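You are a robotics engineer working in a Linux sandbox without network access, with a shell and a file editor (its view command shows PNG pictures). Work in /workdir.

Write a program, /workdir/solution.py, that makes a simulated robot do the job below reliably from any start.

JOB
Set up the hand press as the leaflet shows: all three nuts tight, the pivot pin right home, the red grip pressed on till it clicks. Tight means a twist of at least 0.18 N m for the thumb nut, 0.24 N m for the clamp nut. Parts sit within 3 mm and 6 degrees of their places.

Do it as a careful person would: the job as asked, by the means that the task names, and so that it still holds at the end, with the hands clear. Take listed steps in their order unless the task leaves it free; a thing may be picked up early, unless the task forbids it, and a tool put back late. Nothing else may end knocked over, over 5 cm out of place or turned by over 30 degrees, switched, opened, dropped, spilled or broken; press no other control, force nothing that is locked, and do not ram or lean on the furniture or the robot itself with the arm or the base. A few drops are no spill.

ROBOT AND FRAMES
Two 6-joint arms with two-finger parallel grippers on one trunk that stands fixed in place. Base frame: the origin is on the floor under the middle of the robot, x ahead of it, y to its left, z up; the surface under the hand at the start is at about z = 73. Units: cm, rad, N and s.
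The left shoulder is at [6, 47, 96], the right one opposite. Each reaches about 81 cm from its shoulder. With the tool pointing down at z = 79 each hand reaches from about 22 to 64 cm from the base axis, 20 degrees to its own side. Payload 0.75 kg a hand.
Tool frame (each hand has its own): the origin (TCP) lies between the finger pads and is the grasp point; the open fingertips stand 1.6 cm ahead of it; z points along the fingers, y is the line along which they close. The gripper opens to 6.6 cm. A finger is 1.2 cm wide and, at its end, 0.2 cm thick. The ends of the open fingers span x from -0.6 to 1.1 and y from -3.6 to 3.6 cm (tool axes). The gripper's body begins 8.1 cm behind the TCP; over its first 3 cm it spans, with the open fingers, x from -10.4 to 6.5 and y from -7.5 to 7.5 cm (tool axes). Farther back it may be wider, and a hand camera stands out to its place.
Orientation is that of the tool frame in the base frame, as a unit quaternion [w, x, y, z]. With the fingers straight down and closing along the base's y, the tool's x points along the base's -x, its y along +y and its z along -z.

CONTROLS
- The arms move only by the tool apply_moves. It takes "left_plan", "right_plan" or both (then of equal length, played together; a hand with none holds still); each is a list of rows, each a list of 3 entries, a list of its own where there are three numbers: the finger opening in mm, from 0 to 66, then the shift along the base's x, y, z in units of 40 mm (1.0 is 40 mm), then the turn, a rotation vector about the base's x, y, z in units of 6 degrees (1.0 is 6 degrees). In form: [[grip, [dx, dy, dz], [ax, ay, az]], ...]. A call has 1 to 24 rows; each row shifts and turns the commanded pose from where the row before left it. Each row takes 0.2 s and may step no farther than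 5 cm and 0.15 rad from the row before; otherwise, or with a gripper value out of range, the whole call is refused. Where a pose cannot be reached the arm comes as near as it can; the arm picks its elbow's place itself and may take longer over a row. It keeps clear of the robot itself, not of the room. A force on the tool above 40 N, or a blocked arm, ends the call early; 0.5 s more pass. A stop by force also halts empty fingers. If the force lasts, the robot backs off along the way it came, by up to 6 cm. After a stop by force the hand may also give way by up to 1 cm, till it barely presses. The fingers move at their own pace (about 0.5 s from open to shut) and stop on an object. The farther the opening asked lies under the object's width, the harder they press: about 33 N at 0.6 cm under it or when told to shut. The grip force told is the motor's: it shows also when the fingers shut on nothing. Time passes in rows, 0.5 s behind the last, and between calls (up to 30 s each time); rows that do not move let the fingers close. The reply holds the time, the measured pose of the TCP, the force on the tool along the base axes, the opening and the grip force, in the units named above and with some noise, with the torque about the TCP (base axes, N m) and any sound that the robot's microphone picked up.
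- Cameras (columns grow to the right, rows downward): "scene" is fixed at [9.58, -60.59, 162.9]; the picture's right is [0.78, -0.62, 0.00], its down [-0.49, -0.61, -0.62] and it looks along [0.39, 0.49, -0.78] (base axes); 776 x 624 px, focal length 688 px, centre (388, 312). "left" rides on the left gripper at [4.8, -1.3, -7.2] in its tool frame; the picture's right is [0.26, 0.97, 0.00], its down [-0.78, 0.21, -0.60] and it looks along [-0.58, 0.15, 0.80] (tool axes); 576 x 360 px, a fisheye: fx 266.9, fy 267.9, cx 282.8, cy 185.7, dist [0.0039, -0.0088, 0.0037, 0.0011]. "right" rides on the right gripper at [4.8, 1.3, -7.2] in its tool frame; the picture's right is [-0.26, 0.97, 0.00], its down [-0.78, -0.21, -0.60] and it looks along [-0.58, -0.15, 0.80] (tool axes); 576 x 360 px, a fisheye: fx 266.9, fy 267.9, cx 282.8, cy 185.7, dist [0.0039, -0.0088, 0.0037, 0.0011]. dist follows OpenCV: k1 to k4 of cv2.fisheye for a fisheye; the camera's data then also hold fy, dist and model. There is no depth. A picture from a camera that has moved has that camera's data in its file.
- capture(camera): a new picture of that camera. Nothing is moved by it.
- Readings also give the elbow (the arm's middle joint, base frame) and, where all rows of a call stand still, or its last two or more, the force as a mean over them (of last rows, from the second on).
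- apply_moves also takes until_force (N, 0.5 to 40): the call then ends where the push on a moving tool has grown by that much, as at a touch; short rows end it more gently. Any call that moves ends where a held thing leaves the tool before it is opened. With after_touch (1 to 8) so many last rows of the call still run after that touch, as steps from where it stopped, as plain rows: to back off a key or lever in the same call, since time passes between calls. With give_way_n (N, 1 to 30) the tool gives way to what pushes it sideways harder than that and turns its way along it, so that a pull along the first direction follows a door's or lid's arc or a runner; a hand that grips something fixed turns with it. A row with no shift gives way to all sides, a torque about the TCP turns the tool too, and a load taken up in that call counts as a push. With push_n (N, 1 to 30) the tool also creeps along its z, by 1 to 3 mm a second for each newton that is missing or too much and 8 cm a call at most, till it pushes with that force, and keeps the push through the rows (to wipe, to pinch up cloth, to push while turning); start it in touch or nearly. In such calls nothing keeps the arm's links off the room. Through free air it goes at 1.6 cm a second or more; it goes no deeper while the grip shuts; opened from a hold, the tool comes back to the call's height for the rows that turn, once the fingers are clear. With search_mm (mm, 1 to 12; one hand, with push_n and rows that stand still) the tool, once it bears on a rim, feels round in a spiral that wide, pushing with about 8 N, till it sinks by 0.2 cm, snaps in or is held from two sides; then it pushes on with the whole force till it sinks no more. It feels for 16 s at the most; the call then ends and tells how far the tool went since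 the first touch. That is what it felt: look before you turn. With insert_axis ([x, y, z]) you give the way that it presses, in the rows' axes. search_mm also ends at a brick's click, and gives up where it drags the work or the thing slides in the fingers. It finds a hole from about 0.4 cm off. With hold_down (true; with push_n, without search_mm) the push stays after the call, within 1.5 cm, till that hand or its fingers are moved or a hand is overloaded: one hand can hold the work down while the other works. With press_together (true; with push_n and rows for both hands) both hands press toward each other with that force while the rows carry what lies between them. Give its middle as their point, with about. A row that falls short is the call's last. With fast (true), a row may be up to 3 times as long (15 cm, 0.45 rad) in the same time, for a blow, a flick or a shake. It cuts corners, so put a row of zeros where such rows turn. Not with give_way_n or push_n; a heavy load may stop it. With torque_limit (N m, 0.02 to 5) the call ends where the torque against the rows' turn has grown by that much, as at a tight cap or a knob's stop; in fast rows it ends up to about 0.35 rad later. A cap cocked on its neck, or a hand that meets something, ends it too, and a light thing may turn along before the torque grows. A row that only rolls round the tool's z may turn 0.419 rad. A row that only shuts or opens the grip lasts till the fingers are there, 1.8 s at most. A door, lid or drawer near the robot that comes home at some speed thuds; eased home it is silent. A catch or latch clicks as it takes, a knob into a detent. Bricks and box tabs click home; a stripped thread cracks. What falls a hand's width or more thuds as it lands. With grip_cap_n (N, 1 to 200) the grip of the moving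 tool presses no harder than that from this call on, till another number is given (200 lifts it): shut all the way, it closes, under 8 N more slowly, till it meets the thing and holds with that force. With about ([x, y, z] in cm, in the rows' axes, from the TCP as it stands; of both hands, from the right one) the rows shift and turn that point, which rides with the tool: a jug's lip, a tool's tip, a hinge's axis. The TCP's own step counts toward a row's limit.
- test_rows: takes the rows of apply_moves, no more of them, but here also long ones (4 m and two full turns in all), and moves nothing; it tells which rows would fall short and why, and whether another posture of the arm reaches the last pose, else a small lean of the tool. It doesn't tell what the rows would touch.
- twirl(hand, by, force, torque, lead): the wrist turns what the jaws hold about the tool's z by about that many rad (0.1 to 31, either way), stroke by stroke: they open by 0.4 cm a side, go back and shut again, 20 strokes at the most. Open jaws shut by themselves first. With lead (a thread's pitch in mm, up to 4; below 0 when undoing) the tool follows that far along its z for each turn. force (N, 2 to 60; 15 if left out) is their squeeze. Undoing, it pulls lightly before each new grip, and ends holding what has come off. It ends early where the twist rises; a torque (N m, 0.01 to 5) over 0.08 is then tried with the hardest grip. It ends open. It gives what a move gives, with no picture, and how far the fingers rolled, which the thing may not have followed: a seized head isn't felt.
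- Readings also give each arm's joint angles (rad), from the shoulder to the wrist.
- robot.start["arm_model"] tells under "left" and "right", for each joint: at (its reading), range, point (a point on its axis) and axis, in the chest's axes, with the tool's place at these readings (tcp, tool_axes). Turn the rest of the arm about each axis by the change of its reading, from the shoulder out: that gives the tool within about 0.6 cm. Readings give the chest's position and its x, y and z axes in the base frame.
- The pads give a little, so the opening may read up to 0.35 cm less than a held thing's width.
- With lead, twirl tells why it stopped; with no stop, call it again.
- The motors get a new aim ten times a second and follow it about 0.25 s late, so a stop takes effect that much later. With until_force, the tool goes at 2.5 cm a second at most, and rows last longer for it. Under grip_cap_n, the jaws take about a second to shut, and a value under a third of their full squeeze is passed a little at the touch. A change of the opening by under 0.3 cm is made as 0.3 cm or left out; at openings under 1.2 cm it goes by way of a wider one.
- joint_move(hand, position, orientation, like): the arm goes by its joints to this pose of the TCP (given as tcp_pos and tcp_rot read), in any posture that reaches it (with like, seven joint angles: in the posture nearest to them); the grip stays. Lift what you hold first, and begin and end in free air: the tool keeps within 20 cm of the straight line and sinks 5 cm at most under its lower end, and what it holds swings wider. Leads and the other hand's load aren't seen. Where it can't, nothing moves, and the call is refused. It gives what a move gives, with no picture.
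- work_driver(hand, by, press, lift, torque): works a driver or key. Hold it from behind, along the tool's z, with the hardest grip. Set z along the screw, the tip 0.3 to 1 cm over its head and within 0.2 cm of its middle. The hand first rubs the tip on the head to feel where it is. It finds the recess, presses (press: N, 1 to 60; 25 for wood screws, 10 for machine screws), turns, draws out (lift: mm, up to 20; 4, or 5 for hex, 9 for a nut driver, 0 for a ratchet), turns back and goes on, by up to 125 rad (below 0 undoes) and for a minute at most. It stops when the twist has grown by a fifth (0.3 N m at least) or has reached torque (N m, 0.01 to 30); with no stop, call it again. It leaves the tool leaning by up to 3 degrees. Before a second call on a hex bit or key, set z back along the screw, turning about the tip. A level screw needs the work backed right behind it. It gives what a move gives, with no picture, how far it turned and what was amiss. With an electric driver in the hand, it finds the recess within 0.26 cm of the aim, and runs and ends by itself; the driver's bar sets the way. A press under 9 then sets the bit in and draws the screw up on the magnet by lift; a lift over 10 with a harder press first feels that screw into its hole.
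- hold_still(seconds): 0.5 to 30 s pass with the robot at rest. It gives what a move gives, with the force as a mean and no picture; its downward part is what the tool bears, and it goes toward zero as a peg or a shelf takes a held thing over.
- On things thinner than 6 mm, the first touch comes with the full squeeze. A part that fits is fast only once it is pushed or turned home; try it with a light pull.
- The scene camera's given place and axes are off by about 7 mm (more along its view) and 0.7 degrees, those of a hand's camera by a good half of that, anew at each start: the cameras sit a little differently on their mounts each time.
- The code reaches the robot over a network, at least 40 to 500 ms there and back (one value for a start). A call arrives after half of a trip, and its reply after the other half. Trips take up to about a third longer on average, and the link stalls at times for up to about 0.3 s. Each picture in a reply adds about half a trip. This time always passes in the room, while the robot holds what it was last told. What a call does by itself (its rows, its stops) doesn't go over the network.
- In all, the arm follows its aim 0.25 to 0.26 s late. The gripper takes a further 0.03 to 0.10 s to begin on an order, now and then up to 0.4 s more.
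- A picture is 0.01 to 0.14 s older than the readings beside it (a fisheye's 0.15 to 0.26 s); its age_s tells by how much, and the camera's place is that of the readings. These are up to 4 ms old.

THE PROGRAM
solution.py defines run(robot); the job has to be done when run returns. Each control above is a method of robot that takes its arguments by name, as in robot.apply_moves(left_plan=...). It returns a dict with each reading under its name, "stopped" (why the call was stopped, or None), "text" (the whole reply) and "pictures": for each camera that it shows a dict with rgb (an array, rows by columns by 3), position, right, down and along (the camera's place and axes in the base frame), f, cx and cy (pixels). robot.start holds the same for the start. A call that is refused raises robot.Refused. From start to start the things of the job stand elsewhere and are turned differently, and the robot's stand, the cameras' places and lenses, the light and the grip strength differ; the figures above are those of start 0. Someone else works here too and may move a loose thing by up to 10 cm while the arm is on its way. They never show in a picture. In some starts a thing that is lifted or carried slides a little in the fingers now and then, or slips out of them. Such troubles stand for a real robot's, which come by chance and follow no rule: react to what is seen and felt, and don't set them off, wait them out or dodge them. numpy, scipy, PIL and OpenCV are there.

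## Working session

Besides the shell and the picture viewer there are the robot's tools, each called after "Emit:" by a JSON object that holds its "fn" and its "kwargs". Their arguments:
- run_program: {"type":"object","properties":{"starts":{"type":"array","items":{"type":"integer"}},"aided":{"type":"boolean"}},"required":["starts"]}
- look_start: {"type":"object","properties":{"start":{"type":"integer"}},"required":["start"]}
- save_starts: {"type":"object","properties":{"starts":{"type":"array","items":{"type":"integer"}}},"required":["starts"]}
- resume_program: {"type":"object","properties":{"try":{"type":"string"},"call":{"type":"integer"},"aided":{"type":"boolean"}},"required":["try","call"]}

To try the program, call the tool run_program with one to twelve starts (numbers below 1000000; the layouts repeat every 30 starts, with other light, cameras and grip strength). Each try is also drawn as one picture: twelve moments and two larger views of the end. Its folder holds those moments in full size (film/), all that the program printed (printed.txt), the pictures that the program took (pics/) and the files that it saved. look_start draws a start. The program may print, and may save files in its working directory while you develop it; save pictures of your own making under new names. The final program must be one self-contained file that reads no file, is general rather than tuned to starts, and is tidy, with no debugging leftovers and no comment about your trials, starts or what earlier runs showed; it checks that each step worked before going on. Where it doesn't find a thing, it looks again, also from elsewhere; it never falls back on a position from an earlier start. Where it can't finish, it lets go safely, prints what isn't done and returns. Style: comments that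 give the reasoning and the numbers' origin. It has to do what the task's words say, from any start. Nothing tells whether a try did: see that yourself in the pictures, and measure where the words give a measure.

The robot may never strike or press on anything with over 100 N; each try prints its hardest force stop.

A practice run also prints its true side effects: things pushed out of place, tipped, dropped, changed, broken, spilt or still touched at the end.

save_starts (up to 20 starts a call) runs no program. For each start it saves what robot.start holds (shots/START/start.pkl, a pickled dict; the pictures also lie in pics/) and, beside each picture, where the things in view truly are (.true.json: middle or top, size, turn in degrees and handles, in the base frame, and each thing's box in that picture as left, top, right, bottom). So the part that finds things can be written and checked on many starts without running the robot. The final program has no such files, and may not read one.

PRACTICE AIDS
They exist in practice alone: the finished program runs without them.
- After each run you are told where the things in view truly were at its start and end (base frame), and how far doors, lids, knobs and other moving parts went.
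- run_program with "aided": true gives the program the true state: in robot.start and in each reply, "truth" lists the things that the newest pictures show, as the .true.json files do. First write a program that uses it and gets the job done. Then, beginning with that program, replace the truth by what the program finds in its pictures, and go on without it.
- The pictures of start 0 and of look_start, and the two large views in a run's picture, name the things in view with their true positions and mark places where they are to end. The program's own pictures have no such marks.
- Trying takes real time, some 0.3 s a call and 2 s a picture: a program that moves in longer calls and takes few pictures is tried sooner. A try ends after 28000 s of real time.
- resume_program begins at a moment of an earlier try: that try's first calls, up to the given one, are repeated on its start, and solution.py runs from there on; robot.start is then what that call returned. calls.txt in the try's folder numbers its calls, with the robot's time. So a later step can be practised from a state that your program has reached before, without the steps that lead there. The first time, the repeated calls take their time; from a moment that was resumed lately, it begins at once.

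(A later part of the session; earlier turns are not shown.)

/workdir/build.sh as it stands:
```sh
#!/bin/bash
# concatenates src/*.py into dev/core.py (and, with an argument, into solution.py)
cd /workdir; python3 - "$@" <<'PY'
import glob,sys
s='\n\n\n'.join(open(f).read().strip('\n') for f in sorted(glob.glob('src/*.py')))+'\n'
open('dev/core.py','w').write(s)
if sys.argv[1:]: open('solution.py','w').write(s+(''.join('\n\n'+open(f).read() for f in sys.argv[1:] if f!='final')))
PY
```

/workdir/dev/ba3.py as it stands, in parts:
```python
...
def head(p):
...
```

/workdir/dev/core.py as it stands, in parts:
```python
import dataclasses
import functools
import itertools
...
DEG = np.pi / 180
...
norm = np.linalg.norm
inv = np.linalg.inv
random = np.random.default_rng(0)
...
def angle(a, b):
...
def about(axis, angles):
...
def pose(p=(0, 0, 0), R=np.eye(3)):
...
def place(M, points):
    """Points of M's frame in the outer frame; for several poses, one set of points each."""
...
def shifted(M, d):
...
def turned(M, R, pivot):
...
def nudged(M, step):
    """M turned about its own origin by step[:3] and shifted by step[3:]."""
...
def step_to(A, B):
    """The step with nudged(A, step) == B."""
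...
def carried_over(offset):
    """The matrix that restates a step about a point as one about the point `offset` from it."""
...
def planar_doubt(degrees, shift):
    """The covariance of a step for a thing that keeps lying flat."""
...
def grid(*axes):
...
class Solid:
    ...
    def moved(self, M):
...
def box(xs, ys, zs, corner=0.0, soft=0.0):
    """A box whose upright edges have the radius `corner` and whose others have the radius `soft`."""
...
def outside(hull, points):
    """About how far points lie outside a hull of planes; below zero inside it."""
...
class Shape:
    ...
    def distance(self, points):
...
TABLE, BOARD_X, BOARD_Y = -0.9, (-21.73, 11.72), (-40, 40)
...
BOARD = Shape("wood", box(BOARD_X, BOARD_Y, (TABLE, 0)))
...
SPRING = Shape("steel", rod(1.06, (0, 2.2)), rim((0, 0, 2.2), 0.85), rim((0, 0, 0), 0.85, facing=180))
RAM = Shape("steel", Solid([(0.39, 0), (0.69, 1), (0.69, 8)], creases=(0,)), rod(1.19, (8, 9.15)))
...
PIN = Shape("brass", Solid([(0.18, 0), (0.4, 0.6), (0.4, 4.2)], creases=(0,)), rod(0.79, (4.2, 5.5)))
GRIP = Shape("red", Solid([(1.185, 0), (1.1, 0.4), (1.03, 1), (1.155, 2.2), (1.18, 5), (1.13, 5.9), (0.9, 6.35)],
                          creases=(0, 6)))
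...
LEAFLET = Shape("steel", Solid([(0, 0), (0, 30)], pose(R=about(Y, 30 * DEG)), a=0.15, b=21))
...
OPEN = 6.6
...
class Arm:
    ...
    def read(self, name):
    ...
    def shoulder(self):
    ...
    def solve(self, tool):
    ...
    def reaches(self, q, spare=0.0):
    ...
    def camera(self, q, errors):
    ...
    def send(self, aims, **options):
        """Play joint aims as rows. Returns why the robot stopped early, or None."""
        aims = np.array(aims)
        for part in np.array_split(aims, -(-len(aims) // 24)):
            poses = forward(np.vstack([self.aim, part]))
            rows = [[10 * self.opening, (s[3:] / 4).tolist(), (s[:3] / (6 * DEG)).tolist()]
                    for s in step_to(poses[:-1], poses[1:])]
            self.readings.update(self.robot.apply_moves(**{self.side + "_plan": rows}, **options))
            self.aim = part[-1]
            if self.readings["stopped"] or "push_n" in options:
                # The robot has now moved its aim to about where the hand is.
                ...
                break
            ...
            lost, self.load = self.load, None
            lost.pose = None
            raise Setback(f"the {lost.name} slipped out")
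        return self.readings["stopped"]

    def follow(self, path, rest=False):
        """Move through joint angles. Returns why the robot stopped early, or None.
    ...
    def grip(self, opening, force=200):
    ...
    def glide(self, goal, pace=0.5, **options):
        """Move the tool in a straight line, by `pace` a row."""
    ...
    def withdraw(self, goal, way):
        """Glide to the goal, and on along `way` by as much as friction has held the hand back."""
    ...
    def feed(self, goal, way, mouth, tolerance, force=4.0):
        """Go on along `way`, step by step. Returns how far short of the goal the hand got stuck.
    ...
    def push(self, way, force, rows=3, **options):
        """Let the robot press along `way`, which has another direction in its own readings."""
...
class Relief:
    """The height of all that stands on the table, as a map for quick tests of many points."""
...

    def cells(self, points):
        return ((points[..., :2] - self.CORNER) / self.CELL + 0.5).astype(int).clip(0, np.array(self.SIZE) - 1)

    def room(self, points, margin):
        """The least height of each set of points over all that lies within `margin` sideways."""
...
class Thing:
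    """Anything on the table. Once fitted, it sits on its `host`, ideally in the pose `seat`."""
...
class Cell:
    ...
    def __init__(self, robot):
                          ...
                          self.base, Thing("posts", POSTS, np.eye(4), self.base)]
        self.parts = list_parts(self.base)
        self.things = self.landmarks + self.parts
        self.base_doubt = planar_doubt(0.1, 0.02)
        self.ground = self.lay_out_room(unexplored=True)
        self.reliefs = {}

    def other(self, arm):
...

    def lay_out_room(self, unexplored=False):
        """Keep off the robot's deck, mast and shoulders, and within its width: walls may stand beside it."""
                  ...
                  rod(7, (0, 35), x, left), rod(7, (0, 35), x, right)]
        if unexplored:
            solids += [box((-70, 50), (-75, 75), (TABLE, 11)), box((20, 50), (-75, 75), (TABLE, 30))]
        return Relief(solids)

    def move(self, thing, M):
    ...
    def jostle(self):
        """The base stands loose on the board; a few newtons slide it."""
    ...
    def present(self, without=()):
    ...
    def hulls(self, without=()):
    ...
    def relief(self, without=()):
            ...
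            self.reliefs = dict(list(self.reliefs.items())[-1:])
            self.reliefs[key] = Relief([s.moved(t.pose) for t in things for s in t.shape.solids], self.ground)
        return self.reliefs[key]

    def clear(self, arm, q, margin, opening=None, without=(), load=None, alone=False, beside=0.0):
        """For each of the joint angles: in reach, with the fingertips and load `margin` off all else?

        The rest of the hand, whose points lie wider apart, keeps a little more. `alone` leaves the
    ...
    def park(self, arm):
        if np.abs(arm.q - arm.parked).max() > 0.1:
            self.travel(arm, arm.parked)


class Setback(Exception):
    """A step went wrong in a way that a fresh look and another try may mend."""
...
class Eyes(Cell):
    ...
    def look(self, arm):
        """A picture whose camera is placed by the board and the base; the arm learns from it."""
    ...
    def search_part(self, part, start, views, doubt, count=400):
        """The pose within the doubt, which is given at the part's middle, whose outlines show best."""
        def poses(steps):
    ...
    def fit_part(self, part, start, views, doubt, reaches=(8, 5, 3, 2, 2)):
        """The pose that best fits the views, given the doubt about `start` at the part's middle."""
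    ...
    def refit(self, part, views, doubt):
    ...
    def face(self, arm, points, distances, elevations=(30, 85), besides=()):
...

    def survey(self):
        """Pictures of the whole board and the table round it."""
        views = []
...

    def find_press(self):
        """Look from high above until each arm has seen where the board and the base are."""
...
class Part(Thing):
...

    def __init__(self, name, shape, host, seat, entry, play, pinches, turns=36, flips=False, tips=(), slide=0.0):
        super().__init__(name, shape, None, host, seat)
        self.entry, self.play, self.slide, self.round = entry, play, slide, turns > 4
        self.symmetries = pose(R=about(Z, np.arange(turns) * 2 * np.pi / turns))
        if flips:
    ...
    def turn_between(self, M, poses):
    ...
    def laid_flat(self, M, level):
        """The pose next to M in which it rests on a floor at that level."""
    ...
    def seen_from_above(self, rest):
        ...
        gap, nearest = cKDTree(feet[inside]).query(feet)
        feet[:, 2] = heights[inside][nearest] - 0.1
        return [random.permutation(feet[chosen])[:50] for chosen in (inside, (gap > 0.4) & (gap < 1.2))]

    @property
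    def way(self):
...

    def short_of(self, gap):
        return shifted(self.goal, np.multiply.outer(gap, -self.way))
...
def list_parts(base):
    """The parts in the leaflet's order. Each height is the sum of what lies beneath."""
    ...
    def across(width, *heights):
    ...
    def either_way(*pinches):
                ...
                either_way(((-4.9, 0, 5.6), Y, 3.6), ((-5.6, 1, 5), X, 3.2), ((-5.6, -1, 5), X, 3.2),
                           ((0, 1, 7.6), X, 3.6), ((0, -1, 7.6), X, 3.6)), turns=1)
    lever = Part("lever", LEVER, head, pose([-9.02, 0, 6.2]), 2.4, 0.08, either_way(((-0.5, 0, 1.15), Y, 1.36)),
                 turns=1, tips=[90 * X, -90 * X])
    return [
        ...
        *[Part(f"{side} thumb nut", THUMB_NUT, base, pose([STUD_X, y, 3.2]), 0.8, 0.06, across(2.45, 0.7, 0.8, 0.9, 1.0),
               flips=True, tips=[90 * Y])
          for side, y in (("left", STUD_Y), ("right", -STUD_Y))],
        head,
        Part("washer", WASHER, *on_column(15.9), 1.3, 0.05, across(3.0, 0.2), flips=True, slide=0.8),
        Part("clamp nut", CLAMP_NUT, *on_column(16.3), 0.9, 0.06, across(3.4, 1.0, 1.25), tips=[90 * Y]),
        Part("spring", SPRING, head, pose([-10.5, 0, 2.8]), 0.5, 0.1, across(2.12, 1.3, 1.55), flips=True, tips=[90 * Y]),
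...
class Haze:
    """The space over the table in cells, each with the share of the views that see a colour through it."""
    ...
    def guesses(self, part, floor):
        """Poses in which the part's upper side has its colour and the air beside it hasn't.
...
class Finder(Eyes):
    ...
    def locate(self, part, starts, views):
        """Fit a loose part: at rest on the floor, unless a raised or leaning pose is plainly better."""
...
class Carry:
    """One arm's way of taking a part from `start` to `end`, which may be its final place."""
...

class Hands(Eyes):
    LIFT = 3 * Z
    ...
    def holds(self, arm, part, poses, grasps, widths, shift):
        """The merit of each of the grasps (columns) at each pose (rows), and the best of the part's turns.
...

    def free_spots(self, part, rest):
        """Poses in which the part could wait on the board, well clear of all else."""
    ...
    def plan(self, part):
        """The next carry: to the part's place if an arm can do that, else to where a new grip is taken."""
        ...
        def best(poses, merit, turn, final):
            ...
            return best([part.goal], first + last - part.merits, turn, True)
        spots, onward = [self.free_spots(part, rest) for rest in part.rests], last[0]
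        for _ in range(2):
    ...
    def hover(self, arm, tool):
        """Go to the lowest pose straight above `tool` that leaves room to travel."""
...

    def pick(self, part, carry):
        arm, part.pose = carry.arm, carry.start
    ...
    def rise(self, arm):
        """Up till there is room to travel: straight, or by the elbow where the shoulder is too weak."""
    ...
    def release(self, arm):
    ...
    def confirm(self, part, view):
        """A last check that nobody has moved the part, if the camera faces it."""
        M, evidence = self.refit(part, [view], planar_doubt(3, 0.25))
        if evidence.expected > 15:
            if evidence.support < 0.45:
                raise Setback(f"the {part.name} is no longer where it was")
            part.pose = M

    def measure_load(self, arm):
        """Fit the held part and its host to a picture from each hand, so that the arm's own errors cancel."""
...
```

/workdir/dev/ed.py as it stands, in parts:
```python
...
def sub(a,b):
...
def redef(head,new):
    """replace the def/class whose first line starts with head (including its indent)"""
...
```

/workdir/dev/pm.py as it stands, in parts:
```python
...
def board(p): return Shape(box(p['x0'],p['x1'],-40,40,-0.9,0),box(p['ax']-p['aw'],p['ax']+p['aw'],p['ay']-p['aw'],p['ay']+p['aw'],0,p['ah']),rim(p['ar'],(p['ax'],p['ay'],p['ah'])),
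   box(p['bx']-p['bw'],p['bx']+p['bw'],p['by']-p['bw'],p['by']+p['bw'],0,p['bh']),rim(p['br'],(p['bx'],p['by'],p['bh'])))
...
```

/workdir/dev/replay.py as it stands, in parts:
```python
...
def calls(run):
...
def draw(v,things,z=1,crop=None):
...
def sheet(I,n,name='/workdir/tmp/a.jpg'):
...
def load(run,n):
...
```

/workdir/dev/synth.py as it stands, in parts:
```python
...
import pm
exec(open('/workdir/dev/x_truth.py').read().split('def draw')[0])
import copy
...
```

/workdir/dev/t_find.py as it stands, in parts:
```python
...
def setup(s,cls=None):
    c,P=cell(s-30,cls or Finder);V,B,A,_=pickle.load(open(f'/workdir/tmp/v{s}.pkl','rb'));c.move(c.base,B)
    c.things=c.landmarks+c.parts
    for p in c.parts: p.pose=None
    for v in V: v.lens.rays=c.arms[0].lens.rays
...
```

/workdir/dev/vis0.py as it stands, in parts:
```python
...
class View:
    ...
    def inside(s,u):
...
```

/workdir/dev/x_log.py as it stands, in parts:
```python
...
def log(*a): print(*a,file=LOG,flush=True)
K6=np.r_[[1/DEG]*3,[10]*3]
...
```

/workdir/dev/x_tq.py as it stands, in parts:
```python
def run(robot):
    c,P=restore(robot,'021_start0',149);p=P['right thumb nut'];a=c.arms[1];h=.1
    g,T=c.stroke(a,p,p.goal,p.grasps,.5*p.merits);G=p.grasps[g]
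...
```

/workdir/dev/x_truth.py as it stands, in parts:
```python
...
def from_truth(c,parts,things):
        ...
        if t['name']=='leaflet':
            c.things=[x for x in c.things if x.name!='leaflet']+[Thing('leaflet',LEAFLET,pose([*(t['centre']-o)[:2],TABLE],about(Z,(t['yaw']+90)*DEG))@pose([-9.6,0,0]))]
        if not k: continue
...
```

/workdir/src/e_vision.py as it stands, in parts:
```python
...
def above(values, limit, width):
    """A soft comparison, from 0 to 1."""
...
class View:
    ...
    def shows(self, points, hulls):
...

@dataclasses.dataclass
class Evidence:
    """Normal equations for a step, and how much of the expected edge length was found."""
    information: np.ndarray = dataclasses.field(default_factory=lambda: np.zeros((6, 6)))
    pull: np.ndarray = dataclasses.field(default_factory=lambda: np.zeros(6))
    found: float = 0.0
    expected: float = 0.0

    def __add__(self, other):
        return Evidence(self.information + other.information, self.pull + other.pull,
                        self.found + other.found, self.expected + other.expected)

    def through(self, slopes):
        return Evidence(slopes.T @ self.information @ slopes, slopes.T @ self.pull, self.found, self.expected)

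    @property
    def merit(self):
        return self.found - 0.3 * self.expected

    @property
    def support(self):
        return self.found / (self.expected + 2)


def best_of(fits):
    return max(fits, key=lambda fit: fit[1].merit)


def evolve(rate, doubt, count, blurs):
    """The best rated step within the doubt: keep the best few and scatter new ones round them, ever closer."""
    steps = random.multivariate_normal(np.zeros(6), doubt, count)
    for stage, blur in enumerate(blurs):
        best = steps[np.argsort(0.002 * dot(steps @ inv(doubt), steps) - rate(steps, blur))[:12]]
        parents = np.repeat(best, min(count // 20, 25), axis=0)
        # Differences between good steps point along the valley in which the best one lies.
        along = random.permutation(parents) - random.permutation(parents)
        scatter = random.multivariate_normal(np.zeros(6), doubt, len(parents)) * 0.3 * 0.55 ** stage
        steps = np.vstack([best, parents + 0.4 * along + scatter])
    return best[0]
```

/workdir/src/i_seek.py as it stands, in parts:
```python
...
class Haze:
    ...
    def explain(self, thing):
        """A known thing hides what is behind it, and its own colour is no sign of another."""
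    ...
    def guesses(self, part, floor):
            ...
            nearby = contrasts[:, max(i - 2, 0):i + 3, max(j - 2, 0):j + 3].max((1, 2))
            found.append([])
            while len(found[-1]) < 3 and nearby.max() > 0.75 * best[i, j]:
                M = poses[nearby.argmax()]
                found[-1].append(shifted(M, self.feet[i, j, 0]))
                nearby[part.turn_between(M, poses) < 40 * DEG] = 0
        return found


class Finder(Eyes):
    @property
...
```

```bash
cd /workdir && ./py - <<'E'
from t_find import *
I=[]
for s in(31,52):
    c,P,V,T=setup(s);F=pickle.load(open(f'/workdir/tmp/f{s}.pkl','rb'));c.things.append(Thing('leaflet',LEAFLET,F['leaflet']))
    p=P['head'];t=T['head'][0];H=Haze(V,c.present([c.board]));G=H.guesses(p,c.floor)
    M0=pose(t['p'],about(Z,(t['yaw']+90)*DEG))@pose(-p.shape.centre)
    d=lambda M:(step_to(M0@pose(p.shape.centre),M@pose(p.shape.centre))*K6).round()
    print(s,t['p'],t['yaw']);[print('  g',*[d(M) for M in g]) for g in G[:3]]
    M,e=c.locate(p,[M0],V);print(d(M),e.support);p.pose=M
    W=sorted([v for v in V if v.shows(place(M,p.shape.points),[]).mean()>.3],key=lambda v:norm(v.pose[:3,3]-t['p']))
    I+=[draw(v,c.things,2,(t['p'],340)) for v in (W*2)[:4]]
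sheet(I,4)
E
```

```text
31 [15.8 14.2  3.9] 34.0
  g [  0.   0. 176.  -7.  18.  -5.]
  g [   0.    0.   -4.  -11. -546.   -5.]
  g [   0.    0.  -16. -123.  -70.   12.]
[ 0.  6. -1.  2. -1. -3.] 0.6430041968176471
52 [ 6.1 25.3  4.3] -54.0
  g [  0.   0. 168.  -2.  -5.   0.]
  g [  0.   0. 180.  38.  15.   0.]
  g [   0.    0.   84.  -26. -253.   20.] [  -0.   -0. -120.  -26. -253.   20.]
[ 0.  0.  0. -0. -1. -0.] 0.8205035807254544
```

View /workdir/tmp/a.jpg

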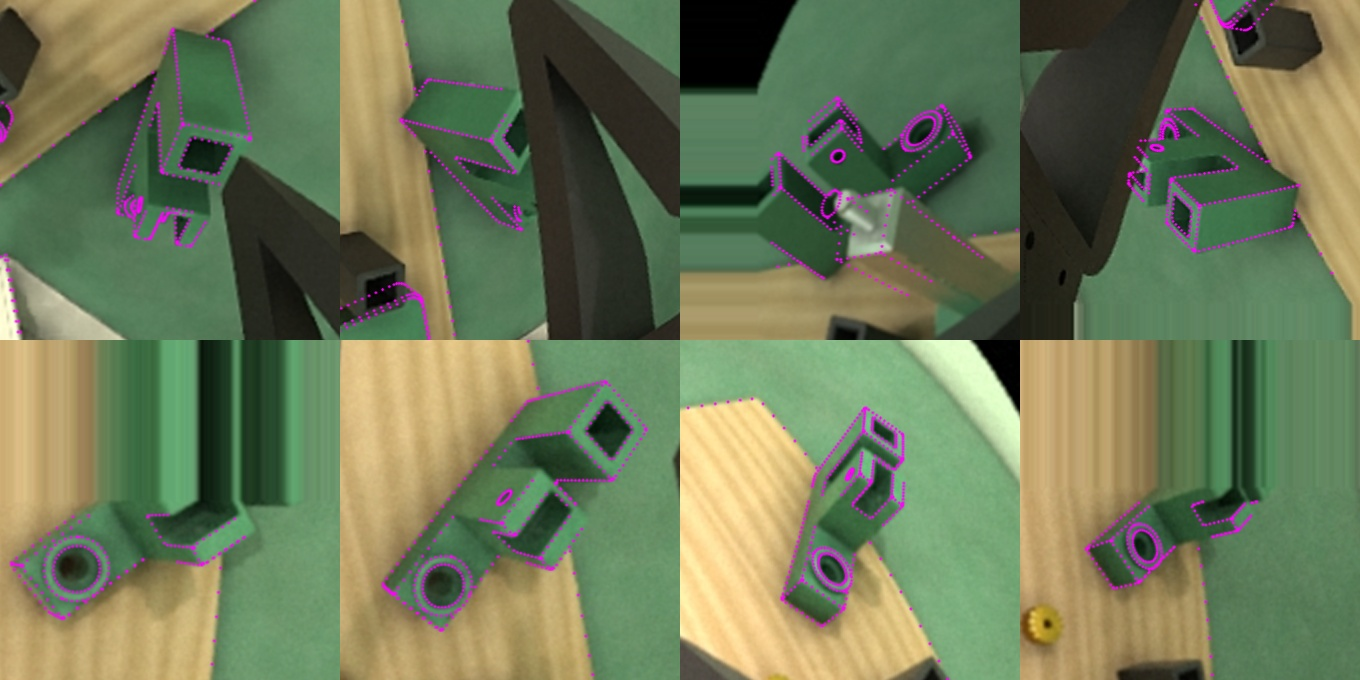

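```bash
cd /workdir && ./py - <<'E'
from ed import *
s=open('/workdir/src/i_seek.py').read()
s=s[:s.index('class Finder')]+'''@dataclasses.dataclass
class Sighting:
    """A fit of a part at a place where its colour shows."""
    part: Part
    spot: np.ndarray
    pose: np.ndarray
    evidence: Evidence

    def overlaps(self, shape, M):
        return (shape.distance(place(inv(M) @ self.pose, self.part.shape.points)) < 0.2).mean() > 0.3


class Finder(Eyes):
    # The table ends 3.5 cm before the board; parts stand up to a hand's width behind and beside it.
    AREA = grid(np.arange(BOARD_X[0] - 3, BOARD_X[1] + 9, 3), np.arange(-45, 46, 3), [2.2])

    @property
    def floor(self):
        return Relief([t.shape.solids[0].moved(t.pose) for t in (self.board, self.base)])

    def survey(self, area):
        """Pictures that show each point of the area two or three times."""
        views, wanted = [], np.full(len(area), 2.6)
        for arm in self.arms:
            own, cameras = np.array([self.nearer_arm(point) is arm for point in area]), []
            while (wanted[own] > 0.9).sum() > 2:
                patches = (norm(area[:, None] - area, axis=2) < 15) & own & (wanted > 0.5)
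                patch = patches[(patches @ wanted ** 2).argmax()]
                self.park(self.other(arm))
                self.face(arm, area[patch], (26, 35), (48, 88), cameras[-1:])
                view = self.look(arm)
                cameras.append(view.pose)
                wanted[patch] -= 0.25       # so that points which no camera can see are given up
                if view.support > 0.55 or len(arm.sightings) > 5:
                    views.append(view)
                    wanted -= view.shows(area, self.hulls()) * above(-norm(area - view.pose[:3, 3], axis=1), -44, 5)
        return views

    def close_ups(self, shape, M, elevations=(35, 85)):
        points, views = place(M, shape.points), []
        arm = self.nearer_arm(points.mean(0))
        self.park(self.other(arm))
        for _ in range(2):
            self.face(arm, points, (13 + shape.radius, 25 + shape.radius), elevations, [view.pose for view in views])
            views.append(self.look(arm))
        return views

    def locate_large(self, thing, start, views, doubt):
        def rate(steps, blur):
            found, length = sum(view.rate(thing.shape, nudged(start, steps), blur) for view in views)
            return found / (length + 600)

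        starts = [nudged(start, evolve(rate, doubt, 1000, (14, 14, 14, 7, 7, 4))) for _ in range(2)]
        return best_of(self.fit_part(thing, M, views, planar_doubt(3, 1)) for M in starts)

    def locate(self, part, starts, views):
        """Fit a loose part: at rest on the floor, unless a raised or leaning pose is plainly better."""
        def fit(start, doubt, count):
            return self.fit_part(part, self.search_part(part, start, views, doubt, count), views, doubt, (4, 3, 2, 2))

        points = place(starts[0], part.shape.points)
        views = [view for view in views if view.shows(points, []).mean() > 0.3]
        views = sorted(views, key=lambda view: norm(view.pose[:3, 3] - points.mean(0)))[:3]
        if not views:
            return starts[0], Evidence()
        shift = 0.25 + 0.06 * part.shape.radius
        free = best_of(fit(M, np.diag([10 * DEG] * 3 + [shift, shift, 0.4]) ** 2, 400) for M in starts)
        levels = np.unique(-self.floor.room(place(free[0], part.shape.points[:, None]) * [1, 1, 0], 0).round(1))
        flat = best_of(fit(part.laid_flat(M, level), planar_doubt(6, shift), 120)
                       for M in (*starts, free[0]) for level in levels)
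        return free if free[1].merit > 1.25 * max(flat[1].merit, 0) + 2 else flat

    def recognise(self, views):
        """Place the missing parts. Where several fit one place the best has it; doubtful ones get close-ups."""
        haze, sightings, inspected, depth = Haze(views, self.present([self.board])), [], [], 2
        while self.missing and depth <= 6:
            for part in self.missing:
                for starts in haze.guesses(part, self.floor)[:depth]:
                    spot = place(starts[0], part.shape.centre)
                    if not any(s.part is part and norm(s.spot - spot) < 0.9 for s in sightings):
                        sightings.append(Sighting(part, spot, *self.locate(part, starts, views)))
                        if sightings[-1].evidence.support > 0.78:
                            break
            count, doubtful = len(self.missing), []
            for s in sorted(sightings, key=lambda s: -s.evidence.merit):
                rivals = [(t.shape, t.pose) for t in self.present(self.landmarks)] + [
                    (d.part.shape, d.pose) for d in doubtful]
                if s.part.pose is None and not any(s.overlaps(*rival) for rival in rivals):
                    close = any(norm(s.spot - spot) < 4 for spot in inspected)
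                    if s.evidence.found > (0.5 if close else 0.68) * (s.evidence.expected + 8):
                        s.part.pose = s.pose
                        haze.explain(s.part)
                    elif not close and s.evidence.support > 0.3:
                        doubtful.append(s)
            if len(self.missing) < count:
                continue
            if doubtful and len(inspected) < 2 * depth - 2:
                s = max(doubtful, key=lambda s: s.evidence.support)
                views, inspected = views + self.close_ups(s.part.shape, s.pose), inspected + [s.spot]
                haze = Haze(views, self.present([self.board]))
                sightings = [other for other in sightings if norm(other.spot - s.spot) >= 4]
            else:
                depth += 2

    def find_all(self):
        self.find_press()
        views = self.survey(self.AREA)
        # The leaflet stands somewhere behind the board, and the arms must keep off it.
        doubt = planar_doubt(12, 4) + np.diag([0, 0, 0, 0, 25, 0]) ** 2
        M, evidence = self.locate_large(self.leaflet, pose([BOARD_X[1] + 8, 0, TABLE]), views, doubt)
        if evidence.support > 0.45:
            self.leaflet.pose = M
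        self.ground = self.lay_out_room()
        self.recognise(views)

    def find_again(self, spot):
        """Search for what is missing, first round the spot. Other parts may have been moved as well."""
        for radius in (13, 99):
            if self.missing:
                views = self.survey(self.AREA[norm((self.AREA - spot)[:, :2], axis=1) < radius])
                for part in self.parts:
                    if part.pose is not None and not part.fitted:
                        evidence = self.fit_part(part, part.pose, views, planar_doubt(1, 0.1), (3, 2))[1]
                        if evidence.found < 0.42 * (evidence.expected - 15):
                            part.pose = None
                if views:
                    self.recognise(views)
'''
open('/workdir/src/i_seek.py','w').write(s)
redef('    def survey(self):','')
sub('''            found.append([])
            while len(found[-1]) < 3 and nearby.max() > 0.75 * best[i, j]:
                M = poses[nearby.argmax()]
                found[-1].append(shifted(M, self.feet[i, j, 0]))
                nearby[part.turn_between(M, poses) < 40 * DEG] = 0
''','''            # Colour hardly tells a part from the same part turned end for end.
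            nearby[part.turn_between(pose(R=about(Z, np.pi)) @ poses[nearby.argmax()], poses) < 5 * DEG] += 0.2
            found.append([])
            while len(found[-1]) < 3 and nearby.max() > 0.7 * best[i, j]:
                M = poses[nearby.argmax()]
                found[-1].append(shifted(M, self.feet[i, j, 0]))
                nearby[part.turn_between(M, poses) < 40 * DEG] = 0
''')
sub('''        feet[:, 2] = heights[inside][nearest] - 0.1
''','''        feet[:, 2] = heights[inside][nearest] - 0.1
        if self.shape.colour != "steel":    # whose sides only mirror the board
            feet[inside, 2] *= random.uniform(0.6, 1, inside.sum())
''')
sub("        self.ground = self.lay_out_room(unexplored=True)\n        self.reliefs","        self.ground = self.lay_out_room()\n        self.reliefs")
sub("self.ground = self.lay_out_room(unexplored=True)","self.ground = self.lay_out_room()")
sub("def lay_out_room(self, unexplored=False):","def lay_out_room(self):")
sub('''        if unexplored:
            solids += [box((-70, 50), (-75, 75), (TABLE, 11)), box((20, 50), (-75, 75), (TABLE, 30))]
''','')
sub('''        self.parts = list_parts(self.base)
        self.things = self.landmarks + self.parts
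''','''        self.leaflet, self.parts = Thing("leaflet", LEAFLET), list_parts(self.base)
        self.things = [*self.landmarks, self.leaflet, *self.parts]
''')
sub('''    def lay_out_room(''','''    def nearer_arm(self, point):
        return min(self.arms, key=lambda arm: norm(arm.shoulder[:3, 3] - point))

    @property
    def missing(self):
        return [part for part in self.parts if part.pose is None]

    def lay_out_room(''')
sub('''            self.reliefs[key] = Relief([s.moved(t.pose) for t in things for s in t.shape.solids], self.ground)
''','''            self.reliefs[key] = Relief([s.moved(t.pose) for t in things for s in t.shape.solids], self.ground)
            # What hasn't been found may stand anywhere.
            self.reliefs[key].flood(max([part.shape.vertices[:, 2].max() + 1 for part in self.missing], default=TABLE))
            if self.leaflet.pose is None:
                self.reliefs[key].flood(30, BOARD_X[1] + 8)
''')
sub('''    def cells(self, points):''','''    def flood(self, height, from_x=-np.inf):
        beyond = self.CORNER[0] + self.CELL * np.arange(self.SIZE[0]) > from_x
        self.height[beyond] = np.maximum(self.height[beyond], height)

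    def cells(self, points):''')
E
./build.sh; python3 - <<'E'
s=open('/workdir/dev/t_find.py').read()
s=s[:s.index("    L=Thing")].replace("    c.things=c.landmarks+c.parts\n","    c.things=c.landmarks+[c.leaflet]+c.parts\n")+'''    V=[v for v in V if v.support>.55];c.find_press=lambda:0;c.survey=lambda a:V;CU=[];c.close_ups=lambda sh,M:CU.append(place(M,sh.centre).round().astype(int)[:2]) or []
    c.find_all();out=[]
    for p in c.parts:
        tt=T.get(p.name.replace('left ','').replace('right ',''))
        D=lambda M:min(norm(place(M,p.shape.centre)-t['p']) for t in tt) if tt else -1
        if p.pose is None or not 0<=D(p.pose)<.25: out.append('| %s %s '%(p.name,'MISSING' if p.pose is None else 'd%.1f %s tilt %.0f'%(D(p.pose),place(p.pose,p.shape.centre).round(1),angle(p.pose[:3,2],Z)/DEG)))
    print(s,'cpu %.1f'%(time.process_time()-t0),len(CU),*out)
    pickle.dump({t.name:t.pose for t in c.things},open(f'/workdir/tmp/f{s}.pkl','wb'))
'''
open('/workdir/dev/t_find.py','w').write(s)
s=open('/workdir/dev/x_truth.py').read()
a=s.index("            c.things=[x for x");b=s.index('\n',a)
open('/workdir/dev/x_truth.py','w').write(s[:a]+"            c.leaflet.pose=pose([*(t['centre']-o)[:2],TABLE],about(Z,(t['yaw']+90)*DEG))@pose([-9.3,0,0])"+s[b:])
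E
./py t_find.py 31 35 36 37 40 41 > tmp/o1 & ./py t_find.py 43 48 51 52 55 58 >tmp/o2; wait; cat tmp/o1 tmp/o2
```

```text
31 cpu 46.7 3 | clamp nut d0.8 [-16.3  33.9   1.7] tilt 90 
35 cpu 66.0 4
36 cpu 54.7 4 | pivot pin d1.2 [-15.3 -28.7   0.6] tilt 84 
37 cpu 56.3 4
40 cpu 51.8 6 | spring MISSING 
41 cpu 57.3 5 | ram MISSING  | pivot pin d0.3 [-16.  -28.8   1.9] tilt 85 
43 cpu 50.8 4 | ram d0.3 [ 16.4 -36.4   0.7] tilt 69 
48 cpu 79.7 8 | clamp nut d82.1 [ 18.8 -37.    2.7] tilt 70  | ram MISSING 
51 cpu 55.8 4 | clamp nut d0.6 [-23.1  23.5   0.1] tilt 0 
52 cpu 34.7 1 | spring d-1.0 [  4.2 -36.8   1.1] tilt 0 
55 cpu 54.0 4 | spring d-1.0 [11.7 -1.2  1.1] tilt 0 
58 cpu 45.1 2 | ram d52.2 [-11.3  30.    6.7] tilt 2  | pivot pin d1.1 [-15.7 -28.9   0.6] tilt 84 
```

```bash
cd /workdir && ./lg runs/032_start2/log.txt | tail -7 | cut -c1-330; ./py - <<'E'
from replay import *
for n,kw,o in calls('038_start2'):
    if 'heard' in o: print(repr(o['heard']))
E
```

```text
 w [3.12 3.12 3.12 3.12 3.12 3.12 3.12 3.12 3.07 3. 2.93] base [-93. -93. -93. -93. -93. -93. -94. -94. -94. -94. -94.] head [-93. -93. -93. -93. -93. -93. -94. -94. -94. -94. -94.] nut [107. 94. 83. 70. 58. 46. 34. 23. 17. 13. 12.]
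 TEXT 549 @2: the held thing left the tool
551 Tz [0.63 0.65 0.63 0.59 0.48 0.5 0.41 0.32 -0.15 0.11 0.12] (([4.5, -2.4, 17.3]), -3.0, 0)
 w [3.05 2.98 2.95 2.93 2.86 2.83 2.71 2.42 0. 0. 0.] base [-93. -95. -95. -96. -98. -98. -100. -100. -100. -100. -100.] head [-93. -95. -96. -96. -98. -99. -100. -100. -100. -100. -100.] nut [13. 8. 7. 3. 1. -1. -3. -3. -3. -3. -3.]
578 feed 24 calls [1.4 -0.3 0. 1. 0.4 4.5] J3 49 F [12.5 15.1 16.]
580 Tz [0.13] (([3.9, -3.9, 17.3]), -7.0, 0)
 w [0.] base [-104.] head [-104.] nut [-7.]
'snap'
```

```bash
cd /workdir && cat > src/k_fit.py <<'E'
# ---------------------------------------------------------------- fitting the parts

class Fitter(Hands):
    def tool_at(self, arm, gap):
        """The tool's pose with its load `gap` short of home."""
        return arm.load.short_of(gap) @ inv(arm.in_hand)

    def watch(self, arm, gap):
        """Bring the other hand's camera to where it sees the load from the side."""
        focus = place(arm.load.short_of(gap), arm.load.shape.points)
        self.face(self.other(arm), focus, (15, 26), (20, 60), [arm.camera(arm.q, arm.errors)])

    def line_up(self, arm):
        """Hold the load before its place and measure it. If it has swivelled, the hand may need another side."""
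        part = arm.load
        for _ in range(3):
            self.park(self.other(arm))
            self.hover(arm, self.tool_at(arm, part.standoff))
            arm.glide(self.tool_at(arm, part.standoff), rest=True)
            self.watch(arm, part.entry + 0.5)
            self.measure_load(arm)
            q = arm.solve(self.tool_at(arm, [part.slide, part.standoff]))
            if self.clear(arm, q, 0.05, arm.width + self.NARROW, [part], alone=True).all() and q[:, 2].min() > 30 * DEG:
                return
            merit, turn = self.holds(arm, part, part.short_of([part.slide]), inv(arm.in_hand)[None],
                                     np.array([arm.width]), (part.slide - part.standoff) * part.way)
            if np.isinf(merit).all():
                break
            self.rise(arm)
            arm.in_hand = arm.in_hand @ inv(part.symmetries[turn.item()])
        raise Setback(f"the {part.name} sits askew in the fingers")

    def enter(self, arm):
        """Get the load started in its place."""
        part = arm.load
        depth = 0.2 if part.pitch else 0.4      # a nut's thread begins 2 mm inside it
        for attempt in range(6):
            if attempt % 2:
                self.measure_load(arm)          # resting on the rim, it shows its miss most plainly
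            else:
                self.line_up(arm)
            goal = self.tool_at(arm, part.entry - depth)
            self.jostle()
            if arm.feed(goal, part.way, depth, 0.6 * part.play) > 0.4 * depth and attempt % 2:
                arm.push(part.way, 3, search_mm=3)
            if (goal - arm.tool())[:3, 3] @ part.way <= 0.4 * depth:
                return self.park(self.other(arm))
            if attempt % 2:
                self.draw_out(arm)
        raise Setback(f"the {part.name} won't go in")

    def draw_out(self, arm):
        part = arm.load
        gap, aside, _ = part.misfit(arm.tool() @ arm.in_hand)
        if aside < 1 and gap < part.standoff:
            arm.withdraw(shifted(arm.tool(), (gap - part.standoff) * part.way), -part.way)
        self.rise(arm)

    def seat(self, arm):
        """Guide a started load home, and a little beyond, so that it surely bears."""
        part = arm.load
        for force in (4, 8):
            if arm.feed(self.tool_at(arm, part.slide - 0.2), part.way, part.standoff, 0.1, force) < 0.45:
                return
            arm.push(part.way, force, search_mm=2)
        raise Setback(f"the {part.name} sticks on its way home")

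    def press_till_click(self, arm):
        for force in (14, 19, 24, 30):          # push fits take up to 24 N
            if "heard" not in self.readings:
                arm.push(arm.load.way, force, rows=12)
        if "heard" not in self.readings:
            raise Setback(f"the {arm.load.name} doesn't click")

    def examine(self, part):
        """Measure a part that has been let go in its place. Returns how far it is from home."""
        self.jostle()
        part.fitted = True      # so that it follows the base, should that have slid
        views = self.close_ups(part.shape, part.pose, (25, 60))
        self.refit_hosts(part, views)
        doubt = block_diag(np.eye(3) * (part.plainness * DEG) ** 2, 0.1 ** 2 * np.eye(3) + 0.1 * np.outer(part.way, part.way))
        M, evidence = best_of(self.fit_part(part, start, views, doubt)
                              for start in (part.pose, *part.short_of(np.arange(0, part.slide + 0.5, 0.4))))
        if evidence.support < 0.5:
            anyhow = self.refit(part, views, np.diag([15 * DEG * part.plainness] * 3 + [0.8] * 3) ** 2)
            M, evidence = anyhow if anyhow[1].support > evidence.support + 0.1 else (M, evidence)
        gap, aside, turn = part.misfit(M)
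        self.move(part, M)
        if evidence.support < 0.35 or aside > 0.3 or turn > 6 * DEG or gap > part.entry + 0.1:
            part.pose, part.fitted = M if evidence.support > 0.45 else None, False
            raise Setback(f"the {part.name} isn't in its place")
        return gap
E
cat > src/l_nuts.py <<'E'
# ---------------------------------------------------------------- the nuts

class Wrench(Fitter):
    """Turns nuts with the whole arm. With the wrist alone it can't: they are too far for an upright hand."""
    STEP = 6 * DEG
    TURNS = pose(R=about(Z, -STEP * np.arange(60)))

    def sweeps(self, arm, nut, grasps, most, steady=False):
        """For each turn of the nut and each grasp, how many clockwise steps the hand can make from there.

        `steady` rules out that the shoulder reverses on the way, as its friction then shoves the press.
        """
        q = arm.solve((pose(nut.goal[:3, 3]) @ self.TURNS[:, None] @ grasps).reshape(-1, 4, 4))
        good = arm.reaches(q, 3 * DEG) & (q[:, 2] > 40 * DEG)
        good[good] = self.clear(arm, q[good], 0.1, nut.widths[0] + self.NARROW, [nut], alone=True, beside=0.6)
        q, good = q.reshape(len(self.TURNS), -1, 6), good.reshape(len(self.TURNS), -1)
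        change = np.roll(q, -1, 0) - q
        good &= np.roll(good, -1, 0) & (np.abs(change).max(2) < 20 * DEG)
        if steady:
            good &= change[..., 1] > 0
        runs = np.zeros(good.shape, int)
        for _ in range(most):
            runs = (np.roll(runs, -1, 0) + 1) * good
        return runs + good * 0.3 * np.cos(q[..., 5]) * np.minimum(q[..., 2], 1)    # camera on top, elbow bent

    def best_stroke(self, nut, most, steady=False):
        """The arm, and its tool's poses relative to the nut's foot, for the longest firm stroke."""
        runs = np.array([self.sweeps(arm, nut, nut.grasps, most, steady) for arm in self.arms])
        a, start, g = np.unravel_index((np.log(runs + 0.1) + 0.5 * nut.merits).argmax(), runs.shape)
        if runs[a, start, g] < 3:
            raise Setback(f"no hand can turn the {nut.name}")
        return self.arms[a], np.roll(self.TURNS, -start, 0)[:round(runs[a, start, g]) + 1] @ nut.grasps[g]

    def start_nut(self, arm):
        """Set the nut on its stud and give it a first stroke, bearing down, so that the thread catches."""
        nut = arm.load
        arm.in_hand = arm.in_hand @ inv(self.TURNS[self.sweeps(arm, nut, inv(arm.in_hand)[None], 15).argmax()])
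        self.enter(arm)
        count = round(self.sweeps(arm, nut, inv(arm.in_hand)[None], 15)[0, 0])
        arm.follow(arm.solve(shifted(arm.tool() @ arm.in_hand, -0.15 * Z) @ self.TURNS[:count + 1] @ inv(arm.in_hand)))

    def strokes(self, nut, arm, stroke):
        """Each time, bring the open hand to the stroke's start, wherever the press now stands; yield its path."""
        def path(lift):
            return shifted(stroke, nut.pose[:3, 3] + lift * Z)

        self.park(self.other(arm))
        arm.opening = nut.widths[0] + self.NARROW
        self.hover(arm, path(0)[0])
        while True:
            self.jostle()
            self.look(arm)
            if arm.feed(path(0)[0], -Z, 0, 0.1) > 0.4:
                raise Setback(f"the fingers don't get round the {nut.name}")
            yield arm.solve(path(0))
            arm.follow(arm.solve(path(0.5)[::-1]))

    def pinch(self, nut, arm, force):
        arm.grip(0, force)
        if abs(arm.width - nut.widths[0]) > 0.4:
            raise Setback(f"the {nut.name} isn't between the fingers")

    def run_down(self, nut):
        """Spin the nut down to its seat. A light grip slips before it drags the loose base about."""
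        gap, force = self.examine(nut), 4
        while gap > 0.06:
            arm, stroke = self.best_stroke(nut, 22)
            advance = nut.pitch * (len(stroke) - 1) / len(self.TURNS)
            for path in itertools.islice(self.strokes(nut, arm, stroke), int(min(gap, 0.4) / advance) + 2):
                self.pinch(nut, arm, force)
                arm.follow(path)
                arm.grip(nut.widths[0] + self.NARROW)
                nut.pose = nut.short_of(max(nut.misfit(nut.pose)[0] - advance, 0))
            self.rise(arm)
            before, gap = gap, self.examine(nut)
            if before - gap < 0.4 * min(before, 0.4):
                if gap < 0.16:      # it no longer sinks, and is home as far as pictures can tell
                    return
                if force > 20:
                    nut.fitted = False
                    raise Setback(f"the {nut.name} doesn't run down its thread")
                force *= 2.5

    def tighten(self, nut):
        """Turn with the hardest grip till the twist is well over what is asked.

        The motors' friction shows in the torque, but alike at the same point of each stroke,
        so a stroke with open fingers gives the zero.
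        """
        def twist_at(q):
            arm.follow([q])
            return arm.read("ft_torque")[2]

        arm, stroke = self.best_stroke(nut, 8, steady=True)
        strokes = self.strokes(nut, arm, stroke)
        idle = [twist_at(q) for q in next(strokes)[1:]]
        tight = 0
        for path in itertools.islice(strokes, 24):
            self.pinch(nut, arm, 200)
            twists = []
            for q, zero in zip(path[1:], idle):
                twists.append(twist_at(q) - zero)
                if np.mean([0, *twists][-2:]) > 1.45 * nut.tight:
                    break
            arm.grip(nut.widths[0] + self.NARROW)
            tight += max(twists) > 1.2 * nut.tight
            if tight == 2:
                return self.rise(arm)
        raise Setback(f"the {nut.name} doesn't get tight")
E
cat > src/m_job.py <<'E'
# ---------------------------------------------------------------- the job

class Job(Wrench):
    def fit(self, part):
        """Bring a part into its place, from wherever the last try left it."""
        if not part.fitted:
            arm = self.fetch(part)
            self.readings.pop("heard", None)
            self.start_nut(arm) if part.pitch else self.enter(arm)
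        elif part.pitch or self.is_home(part):
            return
        else:
            arm = self.take_hold(part)
        if not part.pitch:
            self.seat(arm)
        if part.shape is GRIP:
            self.press_till_click(arm)
        gap = part.misfit(arm.tool() @ arm.in_hand)[0]
        self.release(arm)
        part.pose, part.fitted = part.short_of(max(gap, 0)), True
        self.rise(arm)
        if not part.pitch and not self.is_home(part):
            raise Setback(f"the {part.name} isn't right home")

    def is_home(self, part):
        return self.examine(part) < (0.1 if part.shape is PIN else 0.22)

    def recover(self):
        """Get both hands empty and clear, and find what has gone astray."""
        for arm in sorted(self.arms, key=lambda arm: arm.load is not None):
            if arm.load:
                self.draw_out(arm)
                self.put_aside(arm)
            elif not arm.is_parked:
                if arm.opening == 0:
                    arm.grip(min(OPEN, arm.width + self.NARROW))
                self.rise(arm)
        self.find_again()

    def persevere(self, step, *parts):
        for attempt in range(self.TRIES):
            try:
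                if attempt:
                    self.recover()
                return step(*parts)
            except (Setback, self.robot.Refused) as setback:
                print(f"Setback: {setback}.")
        raise Setback(f"no success in {self.TRIES} tries")

    TRIES = 7

    def steps(self):
        for part in self.parts:
            yield f"fit the {part.name}", self.screw_on if part.pitch else self.fit, part
            if part.name == "right thumb nut":      # it draws the fence down, which eases the other nut
                other = self.parts[self.parts.index(part) - 1]
                yield f"tighten the {other.name} again", self.tighten, other

    def screw_on(self, nut):
        self.fit(nut)
        self.run_down(nut)
        self.tighten(nut)

    def stand_clear(self):
        for arm in self.arms:
            self.park(arm)

    def work(self, to_do):
        try:
            while to_do:
                self.persevere(*to_do[0][1:])
                del to_do[0]
            print("The press is set up.")
        except Setback:
            print("Not done: " + "; ".join(step[0] for step in to_do) + ".")
        with contextlib.suppress(Setback):
            self.persevere(self.let_go if to_do else self.stand_clear)

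    def let_go(self):
        self.recover()
        self.stand_clear()


def run(robot):
    job = Job(robot)
    job.work([("find the parts", job.find_all), *job.steps()])
E
./py - <<'E'
from ed import *
sub("import dataclasses\n","import contextlib\nimport dataclasses\n")
sub("class Hands(Eyes):","class Hands(Finder):")
sub("tips=(), slide=0.0):","tips=(), slide=0.0,\n                 pitch=0.0, tight=0.0):")
sub("        self.symmetries = pose(R=about(Z, np.arange(turns)","""        self.pitch, self.tight, self.last_seen = pitch, tight, np.zeros(3)
        self.plainness = 0.02 if shape is SPRING else 1     # how well its tilt shows; slanting coils feign one
        self.symmetries = pose(R=about(Z, np.arange(turns)""")
sub("               flips=True, tips=[90 * Y])\n          for side","               flips=True, tips=[90 * Y], pitch=0.1, tight=0.18)\n          for side")
sub("across(3.4, 1.0, 1.25), tips=[90 * Y]),","across(3.4, 1.0, 1.25), tips=[90 * Y],\n             pitch=0.125, tight=0.24),")
sub("((0, -1, 7.6), X, 3.6)), turns=1)","((0, -1, 7.6), X, 3.6)), turns=1, tips=[90 * X, -90 * X])")
sub("""2.4, 0.08, either_way(((-0.5, 0, 1.15), Y, 1.36)),
                 turns=1,""","""2.4, 0.08,
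                 either_way(((-0.5, 0, 1.15), Y, 1.36), ((-3.39, 0, 5.5), X, 0.96)), turns=1,""")
sub('''    def short_of(self, gap):''','''    def misfit(self, M):
        """How far the pose is short of home, how far beside the way there, and how much it is turned."""
        shift = place(M - self.goal, self.shape.centre)
        tilt = angle((M @ self.symmetries)[:, :3, 2], -self.way).min()
        return -shift @ self.way, norm(np.cross(shift, self.way)), tilt if self.round else self.turn_between(M, self.goal)

    def lose(self):
        self.last_seen, self.pose, self.fitted = place(self.pose, self.shape.centre), None, False

    def short_of(self, gap):''')
sub('''            lost.pose = None
''','''            lost.pose = self.tool() @ self.in_hand
            lost.lose()
''')
sub('''            part.pose, part.fitted = M if evidence.support > 0.45 else None, False
''','''            part.fitted = False
            if evidence.support < 0.45:
                part.lose()
''')
redef('    def find_again','''
    def find_again(self):
        """Search for what is missing, first round where it was. Other parts may have been moved as well."""
        for radius in (13, 99):
            if self.missing:
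                views = self.survey(self.AREA[norm((self.AREA - self.missing[0].last_seen)[:, :2], axis=1) < radius])
                for part in self.parts:
                    if part.pose is not None and not part.fitted:
                        evidence = self.fit_part(part, part.pose, views, planar_doubt(1, 0.1), (3, 2))[1]
                        if evidence.found < 0.42 * (evidence.expected - 15):
                            part.lose()
                if views:
                    self.recognise(views)

    def check(self, part):
        """Look closely at a loose part that may have shifted."""
        M, evidence = self.locate(part, [part.pose], self.close_ups(part.shape, part.pose))
        if evidence.support < 0.5:
            part.lose()
            raise Setback(f"the {part.name} isn't where it was left")
        part.pose = M
''')
sub('''        if np.abs(arm.q - arm.parked).max() > 0.1:
            self.travel''','''        if not arm.is_parked:
            self.travel''')
sub('''    @property
    def laden(self):''','''    @property
    def is_parked(self):
        return np.abs(self.q - self.parked).max() < 0.1

    @property
    def laden(self):''')
redef('    def pick(','''
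    def close_on(self, part, carry):
        arm, part.pose = carry.arm, carry.start
        self.park(self.other(arm))
        at_part = arm.solve(part.pose @ carry.grasp)[None]
        roomy = self.clear(arm, at_part, 0.2, carry.width + self.WIDE, [part], beside=0.6)[0]
        arm.opening = min(OPEN, carry.width + (self.WIDE if roomy else self.NARROW))
        self.hover(arm, part.pose @ carry.grasp)
        self.confirm(part, self.look(arm))
        if arm.feed(part.pose @ carry.grasp, -Z, 0.8, 0.12) < 0.5:
            arm.grip(0)
        if abs(arm.width - carry.width) > 0.45:
            arm.grip(min(OPEN, max(arm.width, carry.width) + self.NARROW))
            if not part.fitted:
                part.lose()
            raise Setback(f"the {part.name} isn't between the fingers")
        arm.load, arm.in_hand, part.fitted = part, inv(arm.tool()) @ part.pose, False
        arm.in_hand = shifted(arm.in_hand, -Y * (arm.in_hand @ carry.grasp)[1, 3])     # the fingers centre it
        if carry.final:     # of the part's like turns, name the one that will lie as its goal does
            arm.in_hand = arm.in_hand @ inv(carry.end) @ part.goal

    def take_hold(self, part):
        """Grip a part that stands short of home, to push it on."""
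        here = part.short_of(part.misfit(part.pose)[0])
        merit, turn = np.array([self.holds(arm, part, part.goal[None], part.grasps, part.widths, (here - part.goal)[:3, 3])
                                for arm in self.arms])[:, :, 0].swapaxes(0, 1)
        a, g = np.unravel_index((merit + part.merits).argmax(), merit.shape)
        if np.isinf(merit[a, g]):
            raise Setback(f"no hand can get at the {part.name}")
        like = part.symmetries[int(turn[a, g])]
        self.close_on(part, Carry(self.arms[a], part.grasps[g], part.widths[g], here @ like, part.goal @ like, True))
        return self.arms[a]

    def fetch(self, part):
        """Get the part into a hand, in a grip with which it can be fitted. Returns that arm."""
        for _ in range(5):
            if part.pose is None:
                raise Setback(f"the {part.name} is not to be seen")
            carry = self.plan(part)
            self.close_on(part, carry)
            self.rise(carry.arm)
            if carry.final:
                return carry.arm
            self.set_down(carry.arm, carry.end)
        raise Setback(f"there is no good grip on the {part.name}")

    def set_down(self, arm, M):
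        part = arm.load
        self.hover(arm, M @ inv(arm.in_hand))
        arm.feed(shifted(M @ inv(arm.in_hand), -0.4 * Z), -Z, 1.2, 0.2)
        self.release(arm)
        part.pose = M
        self.rise(arm)
        self.check(part)

    def put_aside(self, arm):
        part = arm.load
        self.park(self.other(arm))
        for poses in self.free_spots(part):
            merit, turn = self.holds(arm, part, poses, inv(arm.in_hand)[None], np.array([arm.width]), self.LIFT)
            if np.isfinite(merit).any():
                return self.set_down(arm, poses[merit.argmax()] @ part.symmetries[turn.flat[merit.argmax()]])
        raise Setback(f"there is no place to put the {part.name} down")
''')
redef('    def free_spots','''
    def free_spots(self, part):
        """For each side that it rests on safely, poses in which the part could wait on the board."""
        for rest in part.rests[part.shape in (RAM, PIN):]:      # these two would topple off their tips
            yaws = part.yaws(rest, 15)
            spots = grid(np.arange(-18, 9, 2), np.arange(-34, 35, 2), yaws)
            poses = pose(spots * [1, 1, 0], about(Z, spots[:, 2])) @ rest
            points = place(poses, part.shape.points) * [1, 1, 0]
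            inside = outside(BOARD.solids[0].hull[:-2], points).max(1) < -1
            yield random.permutation(poses[inside & (self.relief([part]).room(points, 2.0) > -0.1)])[:len(yaws) * 30]
''')
sub("spots, onward = [self.free_spots(part, rest) for rest in part.rests], last[0]","spots, onward = list(self.free_spots(part)), last[0]")
sub('''        if evidence.expected > 15:
            if evidence.support < 0.45:
''','''        if evidence.expected > 15 and not part.fitted:
            if evidence.support < 0.45:
                part.lose()
''')
redef('    def measure_load','''
    def refit_hosts(self, part, views):
        """The head has some play on the column, and so has the lever in the head."""
        if part.host in self.parts:
            self.refit_hosts(part.host, views)
            M, evidence = self.fit_part(part.host, part.host.pose, views, planar_doubt(1, 0.1))
            if evidence.support > 0.45:
                self.move(part.host, M)

    def measure_load(self, arm):
        """Fit the held part and its host to a picture from each hand, so that the arm's own errors cancel."""
        part, views = arm.load, [self.look(self.other(arm)), self.look(arm)]
        self.refit_hosts(part, views)
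        # Between the pads a part can slide, and above all swivel.
        tool, swivel = views[1].tool, np.array([1.5, 10, 1.5]) * DEG * part.plainness
        spread = (carried_over(place(part.pose, part.shape.centre) - tool[:3, 3]) @ np.kron(np.eye(2), tool[:3, :3])
                  * [*swivel, 0.4, 0.15, 0.4])
        M, evidence = self.refit(part, views, spread @ spread.T)
        if evidence.support < 0.4:
            raise Setback(f"the {part.name} has shifted in the fingers")
        part.pose, arm.in_hand = M, inv(tool) @ M
        return views, evidence
''')
E
./build.sh
```

```text
(no output)
```

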